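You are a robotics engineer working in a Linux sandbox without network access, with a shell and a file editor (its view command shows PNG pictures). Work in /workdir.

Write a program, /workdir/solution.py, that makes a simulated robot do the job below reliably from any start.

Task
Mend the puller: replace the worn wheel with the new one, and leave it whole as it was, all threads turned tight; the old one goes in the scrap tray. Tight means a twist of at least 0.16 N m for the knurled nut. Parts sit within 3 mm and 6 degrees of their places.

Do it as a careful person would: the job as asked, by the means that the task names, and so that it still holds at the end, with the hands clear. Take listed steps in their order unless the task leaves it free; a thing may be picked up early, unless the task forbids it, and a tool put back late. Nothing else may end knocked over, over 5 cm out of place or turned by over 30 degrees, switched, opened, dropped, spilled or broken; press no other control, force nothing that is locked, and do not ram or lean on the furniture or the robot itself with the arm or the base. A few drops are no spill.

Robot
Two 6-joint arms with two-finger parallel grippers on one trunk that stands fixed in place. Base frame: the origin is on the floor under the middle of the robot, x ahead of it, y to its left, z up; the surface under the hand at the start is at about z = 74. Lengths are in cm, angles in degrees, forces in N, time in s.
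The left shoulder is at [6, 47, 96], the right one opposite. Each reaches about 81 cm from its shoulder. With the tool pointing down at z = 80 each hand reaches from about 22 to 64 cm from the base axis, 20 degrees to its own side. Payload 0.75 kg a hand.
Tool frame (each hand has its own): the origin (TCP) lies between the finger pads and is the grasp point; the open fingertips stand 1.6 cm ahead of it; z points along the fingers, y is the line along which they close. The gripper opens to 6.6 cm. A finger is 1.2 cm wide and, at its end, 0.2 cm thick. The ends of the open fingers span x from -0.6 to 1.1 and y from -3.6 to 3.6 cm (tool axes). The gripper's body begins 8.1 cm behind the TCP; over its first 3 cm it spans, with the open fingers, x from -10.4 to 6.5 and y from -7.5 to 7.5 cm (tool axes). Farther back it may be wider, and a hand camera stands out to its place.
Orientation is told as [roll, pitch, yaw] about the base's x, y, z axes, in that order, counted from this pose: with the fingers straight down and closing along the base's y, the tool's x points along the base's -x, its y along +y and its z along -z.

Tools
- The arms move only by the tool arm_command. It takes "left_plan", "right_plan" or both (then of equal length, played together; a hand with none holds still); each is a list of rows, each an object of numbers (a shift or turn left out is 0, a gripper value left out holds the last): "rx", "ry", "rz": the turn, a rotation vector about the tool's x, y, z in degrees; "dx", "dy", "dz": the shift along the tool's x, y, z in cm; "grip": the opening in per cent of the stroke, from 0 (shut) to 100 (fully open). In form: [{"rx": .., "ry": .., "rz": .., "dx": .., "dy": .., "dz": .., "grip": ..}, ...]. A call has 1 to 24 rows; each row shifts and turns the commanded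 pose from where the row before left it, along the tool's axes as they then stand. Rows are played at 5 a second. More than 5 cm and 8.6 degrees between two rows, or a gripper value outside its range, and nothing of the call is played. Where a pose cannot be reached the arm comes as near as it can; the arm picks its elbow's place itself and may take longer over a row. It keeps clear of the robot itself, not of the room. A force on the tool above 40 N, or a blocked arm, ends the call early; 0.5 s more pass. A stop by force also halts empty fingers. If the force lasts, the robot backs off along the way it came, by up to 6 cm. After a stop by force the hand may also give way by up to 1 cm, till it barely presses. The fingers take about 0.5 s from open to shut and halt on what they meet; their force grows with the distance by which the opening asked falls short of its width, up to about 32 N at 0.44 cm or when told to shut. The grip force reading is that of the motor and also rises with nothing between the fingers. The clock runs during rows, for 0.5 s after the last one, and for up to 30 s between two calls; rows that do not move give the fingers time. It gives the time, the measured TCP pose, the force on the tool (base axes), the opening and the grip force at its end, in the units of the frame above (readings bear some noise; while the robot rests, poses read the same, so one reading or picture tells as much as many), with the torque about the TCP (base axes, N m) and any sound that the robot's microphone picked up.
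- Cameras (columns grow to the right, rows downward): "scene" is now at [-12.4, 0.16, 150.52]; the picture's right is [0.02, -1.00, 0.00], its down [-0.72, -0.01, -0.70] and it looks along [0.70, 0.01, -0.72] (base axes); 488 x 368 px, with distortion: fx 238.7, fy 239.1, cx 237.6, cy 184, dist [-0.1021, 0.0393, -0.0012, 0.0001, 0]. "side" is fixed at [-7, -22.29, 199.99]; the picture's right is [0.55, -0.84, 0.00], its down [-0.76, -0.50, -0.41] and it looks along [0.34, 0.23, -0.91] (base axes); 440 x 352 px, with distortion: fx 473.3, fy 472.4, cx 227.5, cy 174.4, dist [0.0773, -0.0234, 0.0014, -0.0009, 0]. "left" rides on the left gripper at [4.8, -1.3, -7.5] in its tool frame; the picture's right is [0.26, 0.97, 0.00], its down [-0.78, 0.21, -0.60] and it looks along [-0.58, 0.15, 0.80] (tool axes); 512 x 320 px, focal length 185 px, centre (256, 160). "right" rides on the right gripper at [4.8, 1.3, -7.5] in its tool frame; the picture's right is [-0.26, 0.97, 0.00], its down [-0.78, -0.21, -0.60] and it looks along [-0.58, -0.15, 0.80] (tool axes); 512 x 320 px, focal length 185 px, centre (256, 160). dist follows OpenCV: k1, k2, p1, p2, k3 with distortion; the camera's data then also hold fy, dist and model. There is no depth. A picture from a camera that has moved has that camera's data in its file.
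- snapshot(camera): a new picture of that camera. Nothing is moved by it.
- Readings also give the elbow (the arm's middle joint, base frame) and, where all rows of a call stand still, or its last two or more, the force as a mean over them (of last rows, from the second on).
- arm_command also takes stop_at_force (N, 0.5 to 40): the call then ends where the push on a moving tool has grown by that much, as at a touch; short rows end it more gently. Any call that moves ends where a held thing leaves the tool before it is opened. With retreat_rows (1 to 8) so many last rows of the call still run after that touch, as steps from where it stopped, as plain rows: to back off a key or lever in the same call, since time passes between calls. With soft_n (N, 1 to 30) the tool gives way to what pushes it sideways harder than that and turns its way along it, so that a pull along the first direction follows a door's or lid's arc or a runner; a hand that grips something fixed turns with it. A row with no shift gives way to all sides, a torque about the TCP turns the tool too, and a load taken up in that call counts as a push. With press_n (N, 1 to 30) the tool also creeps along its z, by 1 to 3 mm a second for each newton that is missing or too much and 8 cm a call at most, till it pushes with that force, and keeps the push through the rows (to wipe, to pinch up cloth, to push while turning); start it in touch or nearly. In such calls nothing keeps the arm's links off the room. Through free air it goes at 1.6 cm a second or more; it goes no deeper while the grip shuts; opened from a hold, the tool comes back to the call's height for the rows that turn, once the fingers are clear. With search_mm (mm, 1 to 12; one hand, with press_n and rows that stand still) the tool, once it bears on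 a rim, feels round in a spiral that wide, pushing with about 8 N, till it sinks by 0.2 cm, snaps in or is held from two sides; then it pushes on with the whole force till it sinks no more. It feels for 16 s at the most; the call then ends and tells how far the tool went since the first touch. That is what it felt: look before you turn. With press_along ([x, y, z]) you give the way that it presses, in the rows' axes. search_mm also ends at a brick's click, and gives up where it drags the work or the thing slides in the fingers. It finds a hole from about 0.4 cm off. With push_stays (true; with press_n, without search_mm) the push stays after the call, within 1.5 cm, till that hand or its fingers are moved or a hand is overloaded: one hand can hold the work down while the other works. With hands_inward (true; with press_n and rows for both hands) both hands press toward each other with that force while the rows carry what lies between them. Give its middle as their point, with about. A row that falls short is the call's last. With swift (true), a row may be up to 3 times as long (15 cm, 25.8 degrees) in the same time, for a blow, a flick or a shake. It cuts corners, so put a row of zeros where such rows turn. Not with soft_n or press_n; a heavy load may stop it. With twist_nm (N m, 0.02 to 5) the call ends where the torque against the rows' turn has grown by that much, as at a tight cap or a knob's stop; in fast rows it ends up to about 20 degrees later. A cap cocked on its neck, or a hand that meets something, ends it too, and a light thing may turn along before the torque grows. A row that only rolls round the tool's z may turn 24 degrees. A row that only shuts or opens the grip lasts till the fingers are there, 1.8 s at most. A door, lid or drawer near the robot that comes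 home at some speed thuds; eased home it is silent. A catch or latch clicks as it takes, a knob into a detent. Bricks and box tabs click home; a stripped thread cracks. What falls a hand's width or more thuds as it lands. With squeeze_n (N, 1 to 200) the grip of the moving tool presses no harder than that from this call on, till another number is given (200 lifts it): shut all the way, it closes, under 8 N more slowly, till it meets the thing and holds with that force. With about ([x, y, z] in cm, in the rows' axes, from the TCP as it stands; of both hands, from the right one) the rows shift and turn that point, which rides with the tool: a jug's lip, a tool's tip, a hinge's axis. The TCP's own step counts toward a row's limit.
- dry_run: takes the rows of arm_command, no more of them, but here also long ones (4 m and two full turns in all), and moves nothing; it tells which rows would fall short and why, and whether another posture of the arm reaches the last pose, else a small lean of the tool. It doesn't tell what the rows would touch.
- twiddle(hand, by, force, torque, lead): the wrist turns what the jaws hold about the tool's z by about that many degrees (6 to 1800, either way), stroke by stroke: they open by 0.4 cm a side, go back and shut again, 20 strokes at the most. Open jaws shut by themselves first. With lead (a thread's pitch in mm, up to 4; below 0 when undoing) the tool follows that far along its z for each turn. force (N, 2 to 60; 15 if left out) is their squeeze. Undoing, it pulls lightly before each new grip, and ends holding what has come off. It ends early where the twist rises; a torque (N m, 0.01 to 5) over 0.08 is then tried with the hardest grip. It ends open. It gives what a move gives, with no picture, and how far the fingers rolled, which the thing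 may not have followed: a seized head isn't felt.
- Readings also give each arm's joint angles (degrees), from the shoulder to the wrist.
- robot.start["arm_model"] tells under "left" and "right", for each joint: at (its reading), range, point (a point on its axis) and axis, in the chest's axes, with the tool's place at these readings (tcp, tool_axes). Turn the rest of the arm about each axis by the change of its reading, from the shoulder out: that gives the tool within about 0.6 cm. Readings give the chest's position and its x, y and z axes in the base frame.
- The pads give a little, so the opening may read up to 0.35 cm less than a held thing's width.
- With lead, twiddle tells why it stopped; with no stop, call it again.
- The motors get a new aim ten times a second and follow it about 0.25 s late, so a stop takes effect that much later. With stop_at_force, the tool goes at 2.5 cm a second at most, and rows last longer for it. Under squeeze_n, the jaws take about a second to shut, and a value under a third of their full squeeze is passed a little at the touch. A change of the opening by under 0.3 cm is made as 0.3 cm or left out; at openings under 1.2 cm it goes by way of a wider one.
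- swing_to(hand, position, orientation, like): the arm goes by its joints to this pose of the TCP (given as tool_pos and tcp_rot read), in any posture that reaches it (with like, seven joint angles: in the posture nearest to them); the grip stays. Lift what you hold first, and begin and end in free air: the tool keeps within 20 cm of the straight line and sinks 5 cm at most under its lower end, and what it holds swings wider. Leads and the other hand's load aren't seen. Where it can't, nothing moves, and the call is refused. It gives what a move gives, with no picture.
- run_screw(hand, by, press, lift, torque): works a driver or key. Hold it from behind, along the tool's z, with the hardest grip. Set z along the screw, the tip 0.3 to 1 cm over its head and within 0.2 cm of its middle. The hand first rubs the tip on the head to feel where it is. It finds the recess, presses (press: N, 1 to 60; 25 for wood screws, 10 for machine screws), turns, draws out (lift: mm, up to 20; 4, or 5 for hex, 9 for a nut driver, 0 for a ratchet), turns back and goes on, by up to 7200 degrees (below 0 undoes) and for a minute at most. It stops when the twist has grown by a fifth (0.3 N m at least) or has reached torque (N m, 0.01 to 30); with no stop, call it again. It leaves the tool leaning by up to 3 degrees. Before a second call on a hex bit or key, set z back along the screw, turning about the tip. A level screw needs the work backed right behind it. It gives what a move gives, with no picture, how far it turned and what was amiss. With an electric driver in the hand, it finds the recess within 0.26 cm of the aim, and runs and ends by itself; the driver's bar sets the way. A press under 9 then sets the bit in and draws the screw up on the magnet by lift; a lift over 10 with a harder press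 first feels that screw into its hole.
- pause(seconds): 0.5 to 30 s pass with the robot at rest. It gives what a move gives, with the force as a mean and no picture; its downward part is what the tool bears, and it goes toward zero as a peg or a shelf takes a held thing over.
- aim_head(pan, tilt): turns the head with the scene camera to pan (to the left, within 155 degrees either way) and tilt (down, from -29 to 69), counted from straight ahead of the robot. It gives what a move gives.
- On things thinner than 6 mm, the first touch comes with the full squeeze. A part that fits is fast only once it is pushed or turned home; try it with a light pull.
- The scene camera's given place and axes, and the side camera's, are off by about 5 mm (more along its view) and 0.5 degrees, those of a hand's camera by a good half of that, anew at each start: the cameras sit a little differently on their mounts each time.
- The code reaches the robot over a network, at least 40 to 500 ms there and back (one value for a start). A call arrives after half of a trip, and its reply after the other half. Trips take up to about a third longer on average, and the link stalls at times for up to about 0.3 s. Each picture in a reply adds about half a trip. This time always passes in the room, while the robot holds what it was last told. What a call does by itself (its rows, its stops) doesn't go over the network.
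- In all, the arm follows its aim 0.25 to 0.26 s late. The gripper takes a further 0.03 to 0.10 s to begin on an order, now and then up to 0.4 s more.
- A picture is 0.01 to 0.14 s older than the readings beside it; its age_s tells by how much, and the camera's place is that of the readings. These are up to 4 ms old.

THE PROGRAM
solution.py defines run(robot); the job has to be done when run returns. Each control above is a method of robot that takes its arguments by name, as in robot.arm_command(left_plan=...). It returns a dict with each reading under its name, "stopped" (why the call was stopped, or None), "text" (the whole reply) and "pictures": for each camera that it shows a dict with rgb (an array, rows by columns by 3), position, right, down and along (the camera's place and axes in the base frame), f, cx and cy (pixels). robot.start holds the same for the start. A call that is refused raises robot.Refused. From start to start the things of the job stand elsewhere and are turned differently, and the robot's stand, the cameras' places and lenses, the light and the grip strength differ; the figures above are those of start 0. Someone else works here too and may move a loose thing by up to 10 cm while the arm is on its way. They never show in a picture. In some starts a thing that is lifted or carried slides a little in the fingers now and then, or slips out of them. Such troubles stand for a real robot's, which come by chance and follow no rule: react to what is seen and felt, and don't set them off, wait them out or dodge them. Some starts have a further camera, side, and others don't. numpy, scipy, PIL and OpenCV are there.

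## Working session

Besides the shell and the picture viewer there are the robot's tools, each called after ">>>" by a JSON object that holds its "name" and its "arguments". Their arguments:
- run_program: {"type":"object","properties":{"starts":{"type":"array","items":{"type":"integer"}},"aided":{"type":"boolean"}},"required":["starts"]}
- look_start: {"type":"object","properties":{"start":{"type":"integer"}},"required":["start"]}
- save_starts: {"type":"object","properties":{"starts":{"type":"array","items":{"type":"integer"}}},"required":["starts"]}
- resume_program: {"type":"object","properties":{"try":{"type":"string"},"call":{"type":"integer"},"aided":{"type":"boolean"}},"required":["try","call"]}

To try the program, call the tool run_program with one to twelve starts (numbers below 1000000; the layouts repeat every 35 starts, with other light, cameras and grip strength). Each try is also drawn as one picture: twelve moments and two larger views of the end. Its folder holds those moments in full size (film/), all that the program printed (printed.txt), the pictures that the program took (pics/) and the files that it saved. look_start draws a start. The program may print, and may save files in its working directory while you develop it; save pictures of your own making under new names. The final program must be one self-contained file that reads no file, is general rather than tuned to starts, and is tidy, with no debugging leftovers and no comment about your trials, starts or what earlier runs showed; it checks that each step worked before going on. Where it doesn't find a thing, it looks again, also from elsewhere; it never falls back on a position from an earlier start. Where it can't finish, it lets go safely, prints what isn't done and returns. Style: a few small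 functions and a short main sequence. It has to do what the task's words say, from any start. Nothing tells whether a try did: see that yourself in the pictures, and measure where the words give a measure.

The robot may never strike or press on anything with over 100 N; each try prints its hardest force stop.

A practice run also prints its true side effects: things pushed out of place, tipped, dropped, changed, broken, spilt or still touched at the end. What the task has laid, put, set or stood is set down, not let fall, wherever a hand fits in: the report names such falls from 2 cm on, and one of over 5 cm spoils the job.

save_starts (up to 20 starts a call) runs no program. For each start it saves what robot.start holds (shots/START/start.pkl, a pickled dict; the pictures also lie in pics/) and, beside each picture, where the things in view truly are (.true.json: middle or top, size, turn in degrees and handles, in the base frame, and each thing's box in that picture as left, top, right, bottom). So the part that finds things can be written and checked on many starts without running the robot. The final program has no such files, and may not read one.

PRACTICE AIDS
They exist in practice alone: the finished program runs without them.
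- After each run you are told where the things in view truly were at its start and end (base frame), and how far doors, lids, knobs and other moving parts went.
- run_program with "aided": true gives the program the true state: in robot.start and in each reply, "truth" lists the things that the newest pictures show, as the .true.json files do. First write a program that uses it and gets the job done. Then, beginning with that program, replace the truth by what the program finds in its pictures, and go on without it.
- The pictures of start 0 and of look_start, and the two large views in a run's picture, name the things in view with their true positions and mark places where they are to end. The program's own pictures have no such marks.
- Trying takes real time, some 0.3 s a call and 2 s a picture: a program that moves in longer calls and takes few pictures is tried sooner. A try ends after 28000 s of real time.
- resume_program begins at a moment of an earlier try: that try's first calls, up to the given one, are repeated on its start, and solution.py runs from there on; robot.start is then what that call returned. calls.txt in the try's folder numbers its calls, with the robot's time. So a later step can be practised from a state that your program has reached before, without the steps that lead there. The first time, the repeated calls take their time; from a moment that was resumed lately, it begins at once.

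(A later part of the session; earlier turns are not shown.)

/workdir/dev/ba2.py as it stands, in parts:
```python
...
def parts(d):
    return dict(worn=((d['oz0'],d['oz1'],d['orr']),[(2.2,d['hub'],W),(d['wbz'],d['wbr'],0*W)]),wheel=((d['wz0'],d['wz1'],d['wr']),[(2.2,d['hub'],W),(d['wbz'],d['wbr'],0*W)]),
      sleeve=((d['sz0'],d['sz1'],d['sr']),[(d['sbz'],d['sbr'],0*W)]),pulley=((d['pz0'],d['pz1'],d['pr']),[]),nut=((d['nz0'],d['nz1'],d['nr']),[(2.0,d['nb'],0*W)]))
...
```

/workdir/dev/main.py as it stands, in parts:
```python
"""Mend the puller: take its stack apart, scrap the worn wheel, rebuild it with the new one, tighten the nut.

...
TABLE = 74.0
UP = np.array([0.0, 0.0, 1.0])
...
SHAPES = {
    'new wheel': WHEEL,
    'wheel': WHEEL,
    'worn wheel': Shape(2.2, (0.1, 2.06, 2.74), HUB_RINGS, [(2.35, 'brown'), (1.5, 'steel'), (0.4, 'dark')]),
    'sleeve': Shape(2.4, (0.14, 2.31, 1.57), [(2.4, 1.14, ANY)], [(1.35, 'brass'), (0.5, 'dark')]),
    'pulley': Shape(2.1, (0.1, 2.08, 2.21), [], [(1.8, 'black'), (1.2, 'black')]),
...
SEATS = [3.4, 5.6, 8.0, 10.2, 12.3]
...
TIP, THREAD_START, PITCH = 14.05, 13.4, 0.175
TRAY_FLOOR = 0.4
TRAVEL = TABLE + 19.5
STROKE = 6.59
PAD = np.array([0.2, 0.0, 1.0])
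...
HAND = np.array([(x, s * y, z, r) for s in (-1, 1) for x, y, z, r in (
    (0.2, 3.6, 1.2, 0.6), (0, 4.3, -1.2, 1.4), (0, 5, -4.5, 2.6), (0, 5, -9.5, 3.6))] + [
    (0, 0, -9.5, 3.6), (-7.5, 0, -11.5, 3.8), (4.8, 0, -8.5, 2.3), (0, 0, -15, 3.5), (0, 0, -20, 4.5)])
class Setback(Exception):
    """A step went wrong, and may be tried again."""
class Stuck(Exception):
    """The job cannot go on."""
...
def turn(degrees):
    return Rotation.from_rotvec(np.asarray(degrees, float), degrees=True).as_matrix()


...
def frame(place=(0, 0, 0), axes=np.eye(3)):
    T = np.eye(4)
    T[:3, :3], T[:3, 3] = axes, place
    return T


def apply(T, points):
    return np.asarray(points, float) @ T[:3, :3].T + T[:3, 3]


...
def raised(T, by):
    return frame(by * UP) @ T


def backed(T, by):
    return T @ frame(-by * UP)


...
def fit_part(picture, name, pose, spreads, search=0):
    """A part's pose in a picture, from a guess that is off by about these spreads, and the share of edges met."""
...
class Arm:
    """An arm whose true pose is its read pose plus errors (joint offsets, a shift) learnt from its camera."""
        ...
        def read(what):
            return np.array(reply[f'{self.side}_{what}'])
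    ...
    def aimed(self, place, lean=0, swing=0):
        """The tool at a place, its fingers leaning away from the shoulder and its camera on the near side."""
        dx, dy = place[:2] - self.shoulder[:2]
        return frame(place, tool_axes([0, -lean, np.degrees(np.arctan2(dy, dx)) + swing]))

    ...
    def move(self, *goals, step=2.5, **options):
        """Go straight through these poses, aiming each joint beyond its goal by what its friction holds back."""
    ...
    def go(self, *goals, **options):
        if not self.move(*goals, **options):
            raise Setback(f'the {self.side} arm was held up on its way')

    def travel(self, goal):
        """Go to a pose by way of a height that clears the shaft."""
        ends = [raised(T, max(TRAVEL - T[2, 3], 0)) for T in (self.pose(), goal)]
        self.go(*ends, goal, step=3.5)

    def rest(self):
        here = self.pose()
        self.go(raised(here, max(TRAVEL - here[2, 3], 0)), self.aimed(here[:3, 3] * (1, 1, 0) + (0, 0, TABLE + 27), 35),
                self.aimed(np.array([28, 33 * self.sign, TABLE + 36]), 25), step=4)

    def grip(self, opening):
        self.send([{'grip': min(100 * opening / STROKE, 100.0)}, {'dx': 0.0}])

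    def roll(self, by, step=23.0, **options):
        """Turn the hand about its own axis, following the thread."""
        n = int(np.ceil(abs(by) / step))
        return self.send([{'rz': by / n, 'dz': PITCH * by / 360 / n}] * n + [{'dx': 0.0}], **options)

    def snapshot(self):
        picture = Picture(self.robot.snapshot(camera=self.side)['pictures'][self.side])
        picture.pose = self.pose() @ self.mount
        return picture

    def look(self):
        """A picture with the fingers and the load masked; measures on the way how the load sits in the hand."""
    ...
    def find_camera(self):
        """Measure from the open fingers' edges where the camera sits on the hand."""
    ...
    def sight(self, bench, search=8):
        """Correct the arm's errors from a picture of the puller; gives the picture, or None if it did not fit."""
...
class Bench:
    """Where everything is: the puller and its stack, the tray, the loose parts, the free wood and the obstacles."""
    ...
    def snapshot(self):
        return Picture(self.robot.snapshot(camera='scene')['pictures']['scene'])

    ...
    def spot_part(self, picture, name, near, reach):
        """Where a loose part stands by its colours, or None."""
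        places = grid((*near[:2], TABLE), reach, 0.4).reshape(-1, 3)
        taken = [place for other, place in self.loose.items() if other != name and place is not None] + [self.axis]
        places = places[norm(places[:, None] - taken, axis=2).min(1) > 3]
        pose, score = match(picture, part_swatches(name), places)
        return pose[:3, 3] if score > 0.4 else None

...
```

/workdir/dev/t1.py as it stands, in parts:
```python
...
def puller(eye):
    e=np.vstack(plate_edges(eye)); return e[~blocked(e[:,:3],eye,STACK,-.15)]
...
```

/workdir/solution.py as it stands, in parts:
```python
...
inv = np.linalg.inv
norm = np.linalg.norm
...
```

View /workdir/v/a.png

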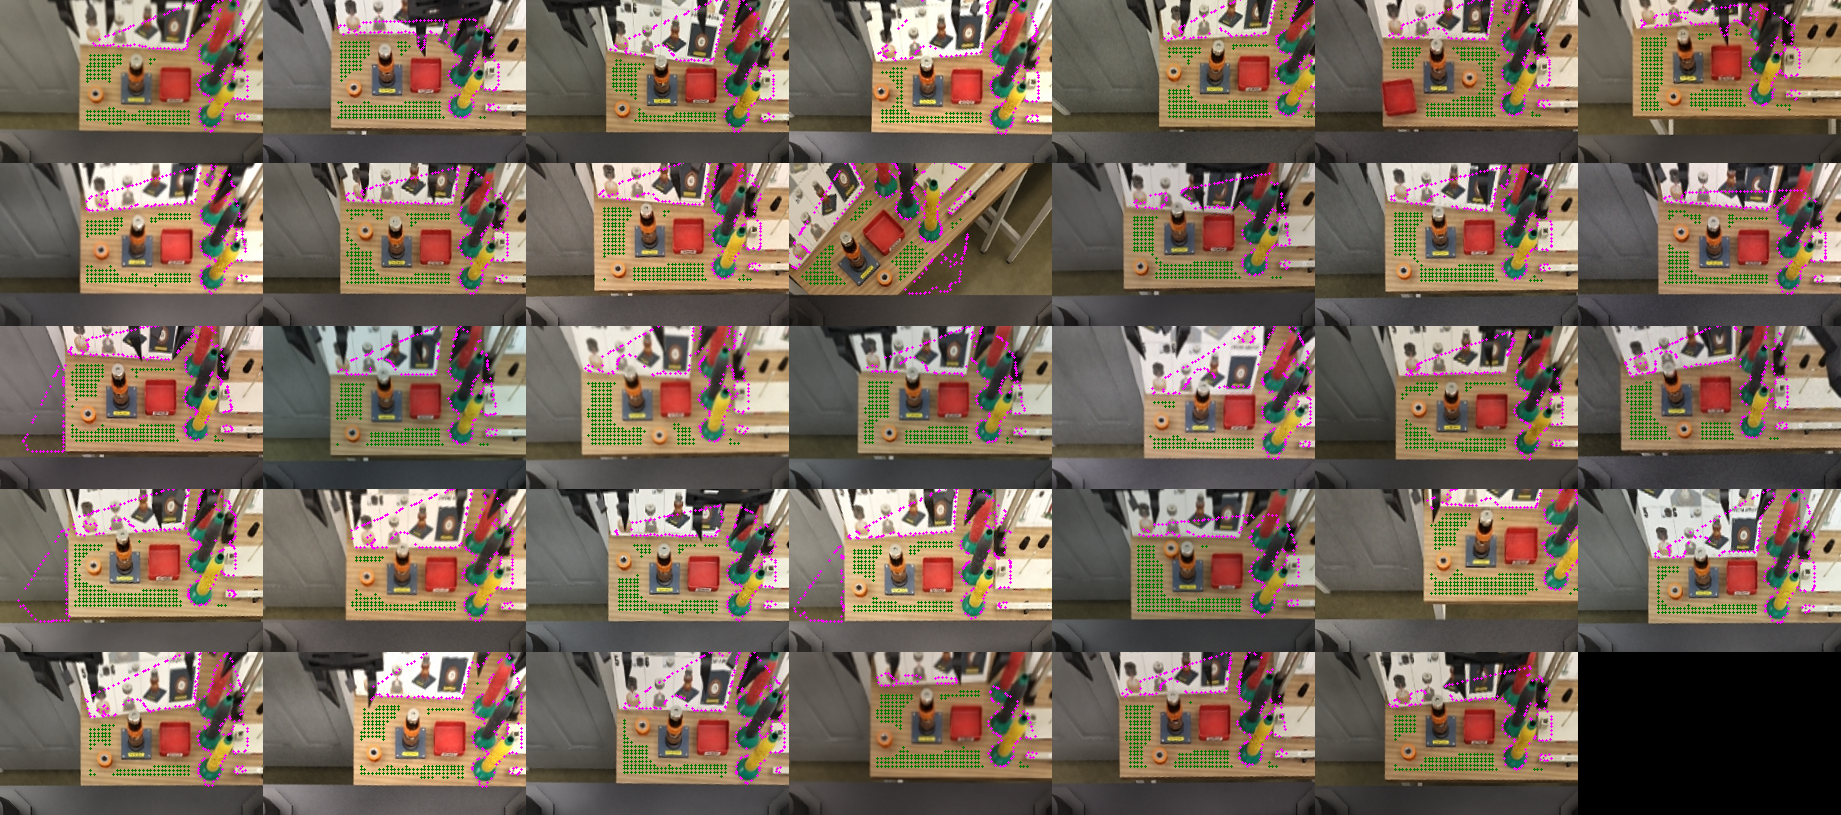

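```bash
cd /workdir; cat > dev/ed.py <<'EOF'
class Ed:
    def __init__(s,f='/workdir/dev/main.py'): s.f=f; s.s=open(f).read()
    def __call__(s,a,b):
        assert s.s.count(a)==1,(s.s.count(a),a)
        s.s=s.s.replace(a,b); open(s.f,'w').write(s.s)
    def between(s,a,b,new):
        assert s.s.count(a)==1,(s.s.count(a),a)
        i=s.s.index(a); j=s.s.index(b,i+len(a)) if b else len(s.s)
        s.s=s.s[:i]+new+s.s[j:]; open(s.f,'w').write(s.s)
EOF
python3 - <<'EOF'
import sys; sys.path.insert(0,'/workdir/dev')
from ed import Ed
e=Ed()
e("""        for corners in (apply(self.puller""","""        patches, _ = ndimage.label(wood)
        wood = patches == np.argmax(np.bincount(patches[wood]))
        for corners in (apply(self.puller""")
e("""        self.robot, self.loose = robot, {}
""","""        self.robot, self.loose, self.working = robot, {}, None
        self.arms = [Arm(robot, 'left'), Arm(robot, 'right')]
""")
EOF
cat >> dev/main.py <<'EOF'


# ---------------------------------------------------------------- choosing an arm and a grasp

Plan = namedtuple('Plan', 'cost arm lean swing foot end')


def grasp_pose(arm, foot, lean, swing):
    """The hand round a part that stands on foot, with the fingertips half a centimetre over that."""
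    axes, a = arm.aimed(foot, lean, swing)[:3, :3], np.radians(lean)
    return frame(foot + (0.5 + 0.82 * np.cos(a) + 0.6 * np.sin(a)) * UP - axes @ PAD, axes)


def strain(arm, pose, columns):
    """A cost for a pose that stretches the arm, straightens its wrist or brings the hand near an obstacle."""
    wrist = apply(pose, -20 * UP) - arm.shoulder
    span = max(norm(wrist), norm(wrist + max(TRAVEL - pose[2, 3], 0) * UP))
    if span > 59.6:
        return 100 * span
    pitch = np.arcsin(wrist[2] / norm(wrist)) - np.arccos(norm(wrist) / 60.6)
    forearm = np.r_[np.cos(pitch) * wrist[:2] / norm(wrist[:2]), np.sin(pitch)]
    bend = np.degrees(np.arccos(forearm @ pose[:3, 2]))
    balls = np.vstack([np.c_[apply(pose, HAND[:, :3]), HAND[:, 3]], np.r_[arm.shoulder + wrist - 9 * forearm, 5.5]])
    aside = np.maximum(norm(balls[:, None, :2] - columns[:, :2], axis=2) - columns[:, 3], 0)
    gap = (np.hypot(aside, np.maximum(balls[:, None, 2] - columns[:, 2], 0)) - balls[:, 3:]).min()
    return 0.4 * max(span - 56, 0) ** 2 + 0.03 * max(35 - bend, 0) ** 2 + 4 * max(2 - gap, 0) ** 2 + 50 * (gap < 0.3)


def best_grasp(arm, bench, name, feet, lean):
    """The cheapest (cost, swing, foot, pose) for a part at one of these feet, which come with costs of their own."""
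    on_shaft = norm(feet[0][0][:2] - bench.axis[:2]) < 1
    columns, options = bench.columns(name, not on_shaft), []
    for foot, extra in feet:
        for swing in range(-90, 91, 15) if len(feet) == 1 else (-40, 0, 40):
            pose = grasp_pose(arm, foot, lean, swing)
            palm_on_tip = on_shaft and apply(inv(pose), bench.axis + TIP * UP)[2] < -7.1
            cost = extra + strain(arm, pose, columns) + (swing / 45) ** 2 + 1000 * palm_on_tip
            options.append((cost, swing, foot, pose))
    return min(options, key=lambda option: option[0])


def plan(bench, name, source, targets, arms=None, leans=(0, 10, 20, 30, 40)):
    """The arm and the lean that serve best at both ends of a part's way."""
    plans = []
    for arm in arms or bench.arms:
        for lean in leans:
            cost, swing, _, _ = best_grasp(arm, bench, name, [(source, 0)], lean)
            if cost < 500:
                more, _, foot, end = best_grasp(arm, bench, name, targets, lean)
                cost += more + 3 * (arm is not bench.working) + (lean / 20) ** 2
                plans.append(Plan(cost, arm, lean, swing, foot, end))
    best = min(plans, key=lambda option: option.cost, default=None)
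    if best is None or best.cost > 500:
        raise Stuck(f'the {name} or its place is out of reach')
    return best


def parking(bench, name):
    """Free spots on the bench, each with a cost: near the puller, with wood all round, apart from other parts."""
    others = [place for other, place in bench.loose.items() if other != name] + [bench.axis]
    apart = norm(bench.spots[:, None] - others, axis=2).min(1)
    away = norm(bench.spots - bench.axis, axis=1)
    cost = 0.2 * away + 1.5 * np.maximum(5.5 - bench.room, 0) ** 2 + np.maximum(9 - apart, 0) ** 2
    good = np.flatnonzero((apart > 6) & (away < 27))
    if len(good) < 2:
        raise Stuck(f'there is no room to lay the {name} down')
    return [(bench.spots[k], cost[k]) for k in good[np.argsort(cost[good])][:100:2]]


# ---------------------------------------------------------------- handling

def viewpoint(arm, bench, lean, swing):
    aim = arm.aimed(bench.axis + 8 * UP, lean, swing)
    return aim @ frame((3, 0, -15.5))


def call_up(arm, bench):
    """Make this the working arm; the first time, it finds its camera and its errors from views of the puller."""
    if bench.working is not arm:
        (bench.working or bench.arms[arm.sign > 0]).rest()
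        bench.working = arm
    if arm.calibrated:
        return
    lean, camera_found, views = (12 if norm((bench.axis - arm.shoulder)[:2]) < 62 else 27), False, 0
    for more, swing in ((0, 0), (3, 35), (3, -35), (8, 15), (8, -15), (0, 0)):
        arm.travel(viewpoint(arm, bench, lean + more, swing))
        camera_found = camera_found or arm.find_camera()
        views += bool(camera_found and arm.sight(bench, 14 if views else 33))
        if views == 3:
            break
    if not views:
        raise Stuck(f'the {arm.side} hand does not see the puller')
    arm.calibrated = True


def stand_off(pose):
    """The hand drawn back along its fingers till it clears the shaft."""
    return backed(pose, max((TRAVEL - 2 - pose[2, 3]) / -pose[2, 2], 3))


def carrying(arm, foot, planned):
    """The hand's pose, near the planned one, that holds the load upright on this foot."""
    axes = planned[:3, :3] @ arm.load[:3, :3]
    return frame(foot, turn(np.degrees(np.cross(axes[:, 2], UP))) @ axes) @ inv(arm.load)


def height_on_shaft(picture, bench, name, guess):
    """How high the foot of a part on the shaft is, or None if the picture does not show it there."""
    pose, share = fit_part(picture, name, frame(bench.axis + guess * UP), (0.06, 0.06, 0.5, 1, 1), 8)
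    return pose[2, 3] - TABLE if share > 0.45 else None


def close_on(arm, name, foot):
    arm.grip(0)
    if abs(arm.width + 0.12 - 2 * SHAPES[name].body[2]) > 0.35:
        arm.grip(STROKE)
        raise Setback(f'the fingers did not close on the {name}')
    arm.held, arm.load = name, inv(arm.pose()) @ frame(foot)
    arm.load[1, 3] = 0


def let_go(arm):
    arm.held = None
    arm.grip(STROKE)


def reach_stack(arm, bench, grasp):
    arm.travel(stand_off(grasp))
    if not arm.sight(bench):
        raise Setback('the stack does not look as it should')
    arm.go(backed(grasp, 2.5))
    arm.sight(bench, 0)
    arm.go(backed(grasp, 1), step=1)
    arm.go(grasp, step=0.5)


def take_off(arm, bench, name, lean, swing):
    foot = bench.seat(len(bench.stack) - 1)
    grasp = grasp_pose(arm, foot, lean, swing)
    reach_stack(arm, bench, grasp)
    close_on(arm, name, foot)
    bench.stack.pop()
    arm.go(carrying(arm, foot + 1.5 * UP, grasp), step=0.75)
    arm.go(carrying(arm, bench.axis + (TIP + 2) * UP, grasp), step=1.5)


def unscrew(arm, bench, lean):
    """Turn the nut off in strokes; ends holding it over the shaft."""
    height = SEATS[-1]
    grasp = grasp_pose(arm, bench.seat(4), lean, 0) @ frame(axes=turn(135 * UP))
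    reach_stack(arm, bench, grasp)
    bench.stack.pop()
    for _ in range(14):
        close_on(arm, 'nut', bench.axis + height * UP)
        arm.roll(-270)
        height = min(height + PITCH * 270 / 360, THREAD_START)
        if height > THREAD_START - 0.3:
            turned = arm.pose()
            arm.move(raised(turned, 1.2), step=0.6)
            lifted = height_on_shaft(arm.snapshot(), bench, 'nut', height + 0.5) or 0
            if lifted > THREAD_START + 0.35 and arm.force[2] > -13:
                arm.go(raised(turned, 3.5), step=1)
                arm.roll(135)
                return
        let_go(arm)
        arm.roll(270)
        arm.go(raised(grasp, height - SEATS[-1] + 1))
        arm.go(raised(grasp, height - SEATS[-1]), step=0.5)
    raise Stuck('the nut does not come off')


def locate(arm, bench, name, reach):
    """Find a loose part with the hand's camera near where it was last seen."""
    picture = arm.look()
    rough = bench.spot_part(picture, name, bench.loose[name], reach)
    if rough is not None:
        pose, share = fit_part(picture, name, frame(rough), (0.5, 0.5, 0.2, 0.5, 0.5), 6)
        if share > 0.5:
            bench.loose[name] = pose[:3, 3]
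            return True
    return False


def pick_up(arm, bench, name, lean, swing):
    def grasp():
        return grasp_pose(arm, bench.loose[name], lean, swing)
    planned = bench.loose[name]
    for back, reach in ((11, 12), (4, 2)):
        (arm.travel if back > 5 else arm.go)(backed(grasp(), back))
        if not locate(arm, bench, name, reach) or norm(bench.loose[name] - planned) > 2.5:
            raise Setback(f'the {name} is not where it was')
    arm.go(backed(grasp(), 1.5), step=1)
    arm.go(grasp(), step=0.5)
    close_on(arm, name, bench.loose[name])
    arm.go(raised(arm.pose(), 3), step=1)


def lay_down(arm, bench, foot, planned):
    name = arm.held
    arm.travel(carrying(arm, foot + 4.5 * UP, planned))
    arm.look()
    arm.go(carrying(arm, foot + 1.2 * UP, planned), step=1.2)
    arm.move(carrying(arm, foot - 0.25 * UP, planned), step=0.5)
    bench.loose[name] = (arm.pose() @ arm.load)[:3, 3] * (1, 1, 0) + TABLE * UP
    let_go(arm)
    arm.go(backed(arm.pose(), 7), step=1.5)


def thread_on(arm, bench, planned, depth):
    """Bring the load over the shaft's tip and down to this height."""
    def at(z):
        return carrying(arm, bench.axis + z * UP, planned)
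    arm.travel(at(TIP + 3.5) @ frame((3, 0, -1)))
    arm.sight(bench)
    arm.go(at(TIP + 2.5))
    arm.sight(bench)
    arm.go(at(TIP + 1.3), step=0.6)
    arm.go(at(TIP + 0.4), step=0.4)
    for z in sorted({max(z, depth) for z in (TIP - 1.3, 11.2, depth + 1.2, depth) if z < TIP}, reverse=True):
        arm.go(at(z), step=0.4 if z > 11 else 1)


def put_on(arm, bench, planned):
    name, seat = arm.held, SEATS[len(bench.stack)]
    thread_on(arm, bench, planned, seat - 0.2)
    let_go(arm)
    arm.go(stand_off(arm.pose()), step=1.5)
    bench.stack.append(name)
    del bench.loose[name]
    picture = arm.sight(bench)
    height = picture and height_on_shaft(picture, bench, name, seat)
    if not height or abs(height - seat) > 0.3:
        raise Stuck(f'the {name} does not sit in its place')


def screw_on(arm, bench, lean):
    grasp = grasp_pose(arm, bench.seat(4), lean, 0) @ frame(axes=turn(-135 * UP))
    thread_on(arm, bench, grasp, THREAD_START - 0.35)
    height = THREAD_START
    for _ in range(16):
        if not arm.roll(270, twist_nm=0.22):
            print('twist', arm.torque)
            for _ in range(4):
                arm.roll(5)
            break
        height = max(height - PITCH * 270 / 360, SEATS[-1])
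        let_go(arm)
        arm.roll(-270)
        arm.go(raised(grasp, height - SEATS[-1] + 1))
        print('nut', height, height_on_shaft(arm.look(), bench, 'nut', height))
        arm.go(raised(grasp, height - SEATS[-1]), step=0.5)
        close_on(arm, 'nut', bench.axis + height * UP)
    let_go(arm)
    arm.go(backed(arm.pose(), 4))
    arm.look()


def nut_plan(bench, source, targets):
    """The nut is turned by the nearer arm, with the hand as upright as its reach allows."""
    arm = min(bench.arms, key=lambda arm: norm(arm.shoulder - bench.axis))
    lean = next(a for a in range(20) if norm(apply(grasp_pose(arm, bench.seat(4) + 2 * UP, a, 0), -20 * UP) - arm.shoulder) < 59.3)
    return plan(bench, 'nut', source, targets, [arm], [lean])


def remove(bench, name):
    source = bench.seat(len(bench.stack) - 1)
    targets = [(bench.tray[:3, 3] + TRAY_FLOOR * UP, 0)] if name == 'worn wheel' else parking(bench, name)
    way = nut_plan(bench, source, targets) if name == 'nut' else plan(bench, name, source, targets)
    call_up(way.arm, bench)
    if name == 'nut':
        unscrew(way.arm, bench, way.lean)
    else:
        take_off(way.arm, bench, name, way.lean, way.swing)
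    lay_down(way.arm, bench, way.foot, way.end)
    if name != 'worn wheel':
        locate(way.arm, bench, name, 3)


def install(bench, name):
    source, targets = bench.loose[name], [(bench.seat(len(bench.stack)), 0)]
    way = nut_plan(bench, source, targets) if name == 'nut' else plan(bench, name, source, targets)
    call_up(way.arm, bench)
    pick_up(way.arm, bench, name, way.lean, way.swing)
    if name == 'nut':
        screw_on(way.arm, bench, way.lean)
    else:
        put_on(way.arm, bench, way.end)


def run(robot):
    bench = Bench(robot)
    above = bench.stack[bench.stack.index('worn wheel') + 1:]
    for name in above[::-1] + ['worn wheel']:
        remove(bench, name)
    for name in ['new wheel'] + above:
        install(bench, name)
    bench.working.rest()
EOF
cat > dev/tail.py <<'EOF'


# ======== development logging
import pickle, traceback, functools
np.set_printoptions(precision=2, suppress=True, linewidth=200)
_F = open('log.txt', 'w'); _S = dict(n=0, clock=0, truth=None, axis=np.zeros(3), last={}); _P = []
def _log(*a): print('%3d %4.0f' % (_S['n'], _S['clock']), *a, file=_F, flush=True)
def _short(v):
    if isinstance(v, Arm): return v.side
    if isinstance(v, (Bench, Picture)): return ''
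    if isinstance(v, np.ndarray): return str(v[:3, 3] if v.shape == (4, 4) else v)
    if isinstance(v, (tuple, list)): return '(' + ','.join(_short(x) for x in v[:6]) + ')' if len(v) < 8 else '[%d]' % len(v)
    if isinstance(v, float): return '%.2f' % v
    return str(v)
def _wrap(name, when):
    f = globals()[name]
    def g(*a, **k):
        if when == 'in': _log('==', name, *map(_short, a))
        r = f(*a, **k)
        if when == 'out': _log('  ', name, *[x for x in a if isinstance(x, str)], '->', _short(r))
        return r
    globals()[name] = g
for _n in 'take_off unscrew pick_up lay_down put_on screw_on call_up'.split(): _wrap(_n, 'in')
for _n in 'plan fit_part height_on_shaft'.split(): _wrap(_n, 'out')
_fit = fit
def fit(*a, **k):
    r = _fit(*a, **k)
    if len(r[0]) in (3, 9): _log('   fit%d share %.2f' % (len(r[0]), r[2]), r[0])
    return r
_match = match
def match(*a, **k):
    r = _match(*a, **k); _log('   match %.2f' % r[1], r[0][:3, 3]); return r
_move = Arm.move
def _m(self, *g, **k):
    r = _move(self, *g, **k); w = way(g[-1], self.pose())
    _log('  ', self.side[0], 'move', g[-1][:3, 3] - _S['axis'], 'miss', w[:3], '%.1f' % norm(w[3:]), 'F', self.force, 'w %.2f' % self.width); return r
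Arm.move = _m
_snap = Arm.snapshot
def _s(self):
    p = _snap(self); _P.append(dict(n=_S['n'], data=_S['pic'], pose=self.pose(), mount=self.mount, width=self.width, held=self.held, load=self.load, truth=_S['truth'], stack=list(_S['bench'].stack), puller=_S['bench'].puller))
    if self.held: _log('   held est', (self.pose() @ self.load)[:3, 3] - _S['axis'], 'load', self.load[:3, 3])
    return p
Arm.snapshot = _s
_survey = Bench.survey
def _sv(self, p):
    r = _survey(self, p); _S['axis'] = self.axis; _S['bench'] = self; _log('survey', r, self.axis, self.loose, self.tray[:3, 3] if r else None); return r
Bench.survey = _sv
class _Robot:
    def __init__(s, r): s.r, s.start, s.Refused = r, r.start, r.Refused
    def __getattr__(s, name):
        def call(**k):
            r = getattr(s.r, name)(**k); _S['n'] += 1; _S['clock'] = r.get('clock', _S['clock'])
            if name == 'snapshot':
                _S['pic'] = r['pictures'][k['camera']]; _S['truth'] = T = r.get('truth') or []
                out = []
                for t in T:
                    if t['name'] == 'knurled nut' and 'c0' not in _S: _S['c0'] = np.array(t['centre'][:2] + [74.])
                for t in T:
                    if 'centre' in t and any(w in t['name'] for w in ('wheel', 'nut', 'pulley', 'sleeve', 'tray')):
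                        key = (t['name'], tuple(t['centre']), t['tilt'], t['yaw'] if 'nut' in t['name'] else 0)
                        if key not in _S['last']:
                            _S['last'][key] = 1; out.append('%s %s tilt %s yaw %s' % (t['name'], np.r_[t['centre'][:2], t['centre'][2] - t['size'][2] / 2] - _S.get('c0', 0), t['tilt'], t['yaw']))
                if out: _log('   TRUE', '; '.join(out))
            else:
                odd = [l[:170] for l in r['text'].split('\n') if any(w in l for w in ('stopped', 'out of reach', 'sound', 'heard', 'would'))]
                if odd: _log('   !!', odd)
                rows = k.get('left_plan') or k.get('right_plan') or [{}]; side = 'left' if 'left_plan' in k else 'right'
                if 'grip' in rows[0]: _log('   grip', round(rows[0]['grip']), r[side + '_width'], r[side + '_finger_force'])
                elif 'rz' in rows[0] and 'dx' not in rows[0]: _log('   roll', round(sum(x.get('rz', 0) for x in rows)), r[side + '_torque'], r[side + '_ft_force'], 'j6', r[side + '_joint angles'][-1])
            return r
        return call
_run = run
def run(robot):
    try: _run(_Robot(robot))
    except Exception: _log(traceback.format_exc()); print(traceback.format_exc().split('\n')[-2])
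    for p in _P: p['data'] = {k: v for k, v in p['data'].items() if k != 'rgb'}
    pickle.dump(_P, open('log.pkl', 'wb'))
EOF
cat > mk.sh <<'EOF'
cd /workdir; cat dev/main.py dev/tail.py > solution.py; python3 -m py_compile solution.py
EOF
sed -i 's/way = nut_plan/how = nut_plan/; s/way\.arm/how.arm/g; s/way\.lean/how.lean/g; s/way\.swing/how.swing/g; s/way\.foot/how.foot/g; s/way\.end/how.end/g' dev/main.py; sh mk.sh
```

```text
(no output)
```

>>> {"name": "run_program", "arguments": {"starts": [0], "aided": true}}

```text
start 0: the program ran to its end; ended at 0 s after 1 calls; force stops 0; side effects: none; picture: runs/014_start0/film.png
truly, at the start (base frame, cm): wheel middle [35.4, 16.2, 75.1], turned 81.0 degrees; wheel middle [38.5, 0.5, 83.1], turned -90.0 degrees; toothed pulley middle [38.5, 0.5, 85.2], turned -90.0 degrees; knurled nut middle [38.5, 0.5, 87.3], turned -90.0 degrees; worn wheel middle [38.5, 0.5, 78.5], turned -90.0 degrees; scrap tray top [39.5, -14.7, 74.4], turned -90.0 degrees; binding thread cone middle [28.5, -29.2, 82.4], turned -40.0 degrees; scrap tray middle [39.5, -14.7, 75.5], turned -90.0 degrees; binding thread cone middle [41.0, -29.2, 82.4], turned 10.0 degrees; binding thread cone middle [53.5, -29.2, 82.4], turned -90.0 degrees; square post middle [50.0, -39.7, 86.6], turned -90.0 degrees; puller leaflet middle [64.8, 1.5, 87.3], turned -92.0 degrees; square post middle [56.0, -39.7, 86.6], turned -90.0 degrees
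truly, at the end (base frame, cm): wheel middle [35.4, 16.2, 75.1], turned 81.0 degrees; wheel middle [38.5, 0.5, 83.1], turned -90.0 degrees; toothed pulley middle [38.5, 0.5, 85.2], turned -90.0 degrees; knurled nut middle [38.5, 0.5, 87.3], turned -90.0 degrees; worn wheel middle [38.5, 0.5, 78.5], turned -90.0 degrees; scrap tray top [39.5, -14.7, 74.4], turned -90.0 degrees; binding thread cone middle [28.5, -29.2, 82.4], turned -40.0 degrees; scrap tray middle [39.5, -14.7, 75.5], turned -90.0 degrees; binding thread cone middle [41.0, -29.2, 82.4], turned 10.0 degrees; binding thread cone middle [53.5, -29.2, 82.4], turned -90.0 degrees; square post middle [50.0, -39.7, 86.6], turned -90.0 degrees; puller leaflet middle [64.8, 1.5, 87.3], turned -92.0 degrees; square post middle [56.0, -39.7, 86.6], turned -90.0 degrees
<run_path>.Stuck: the nut or its place is out of reach
```

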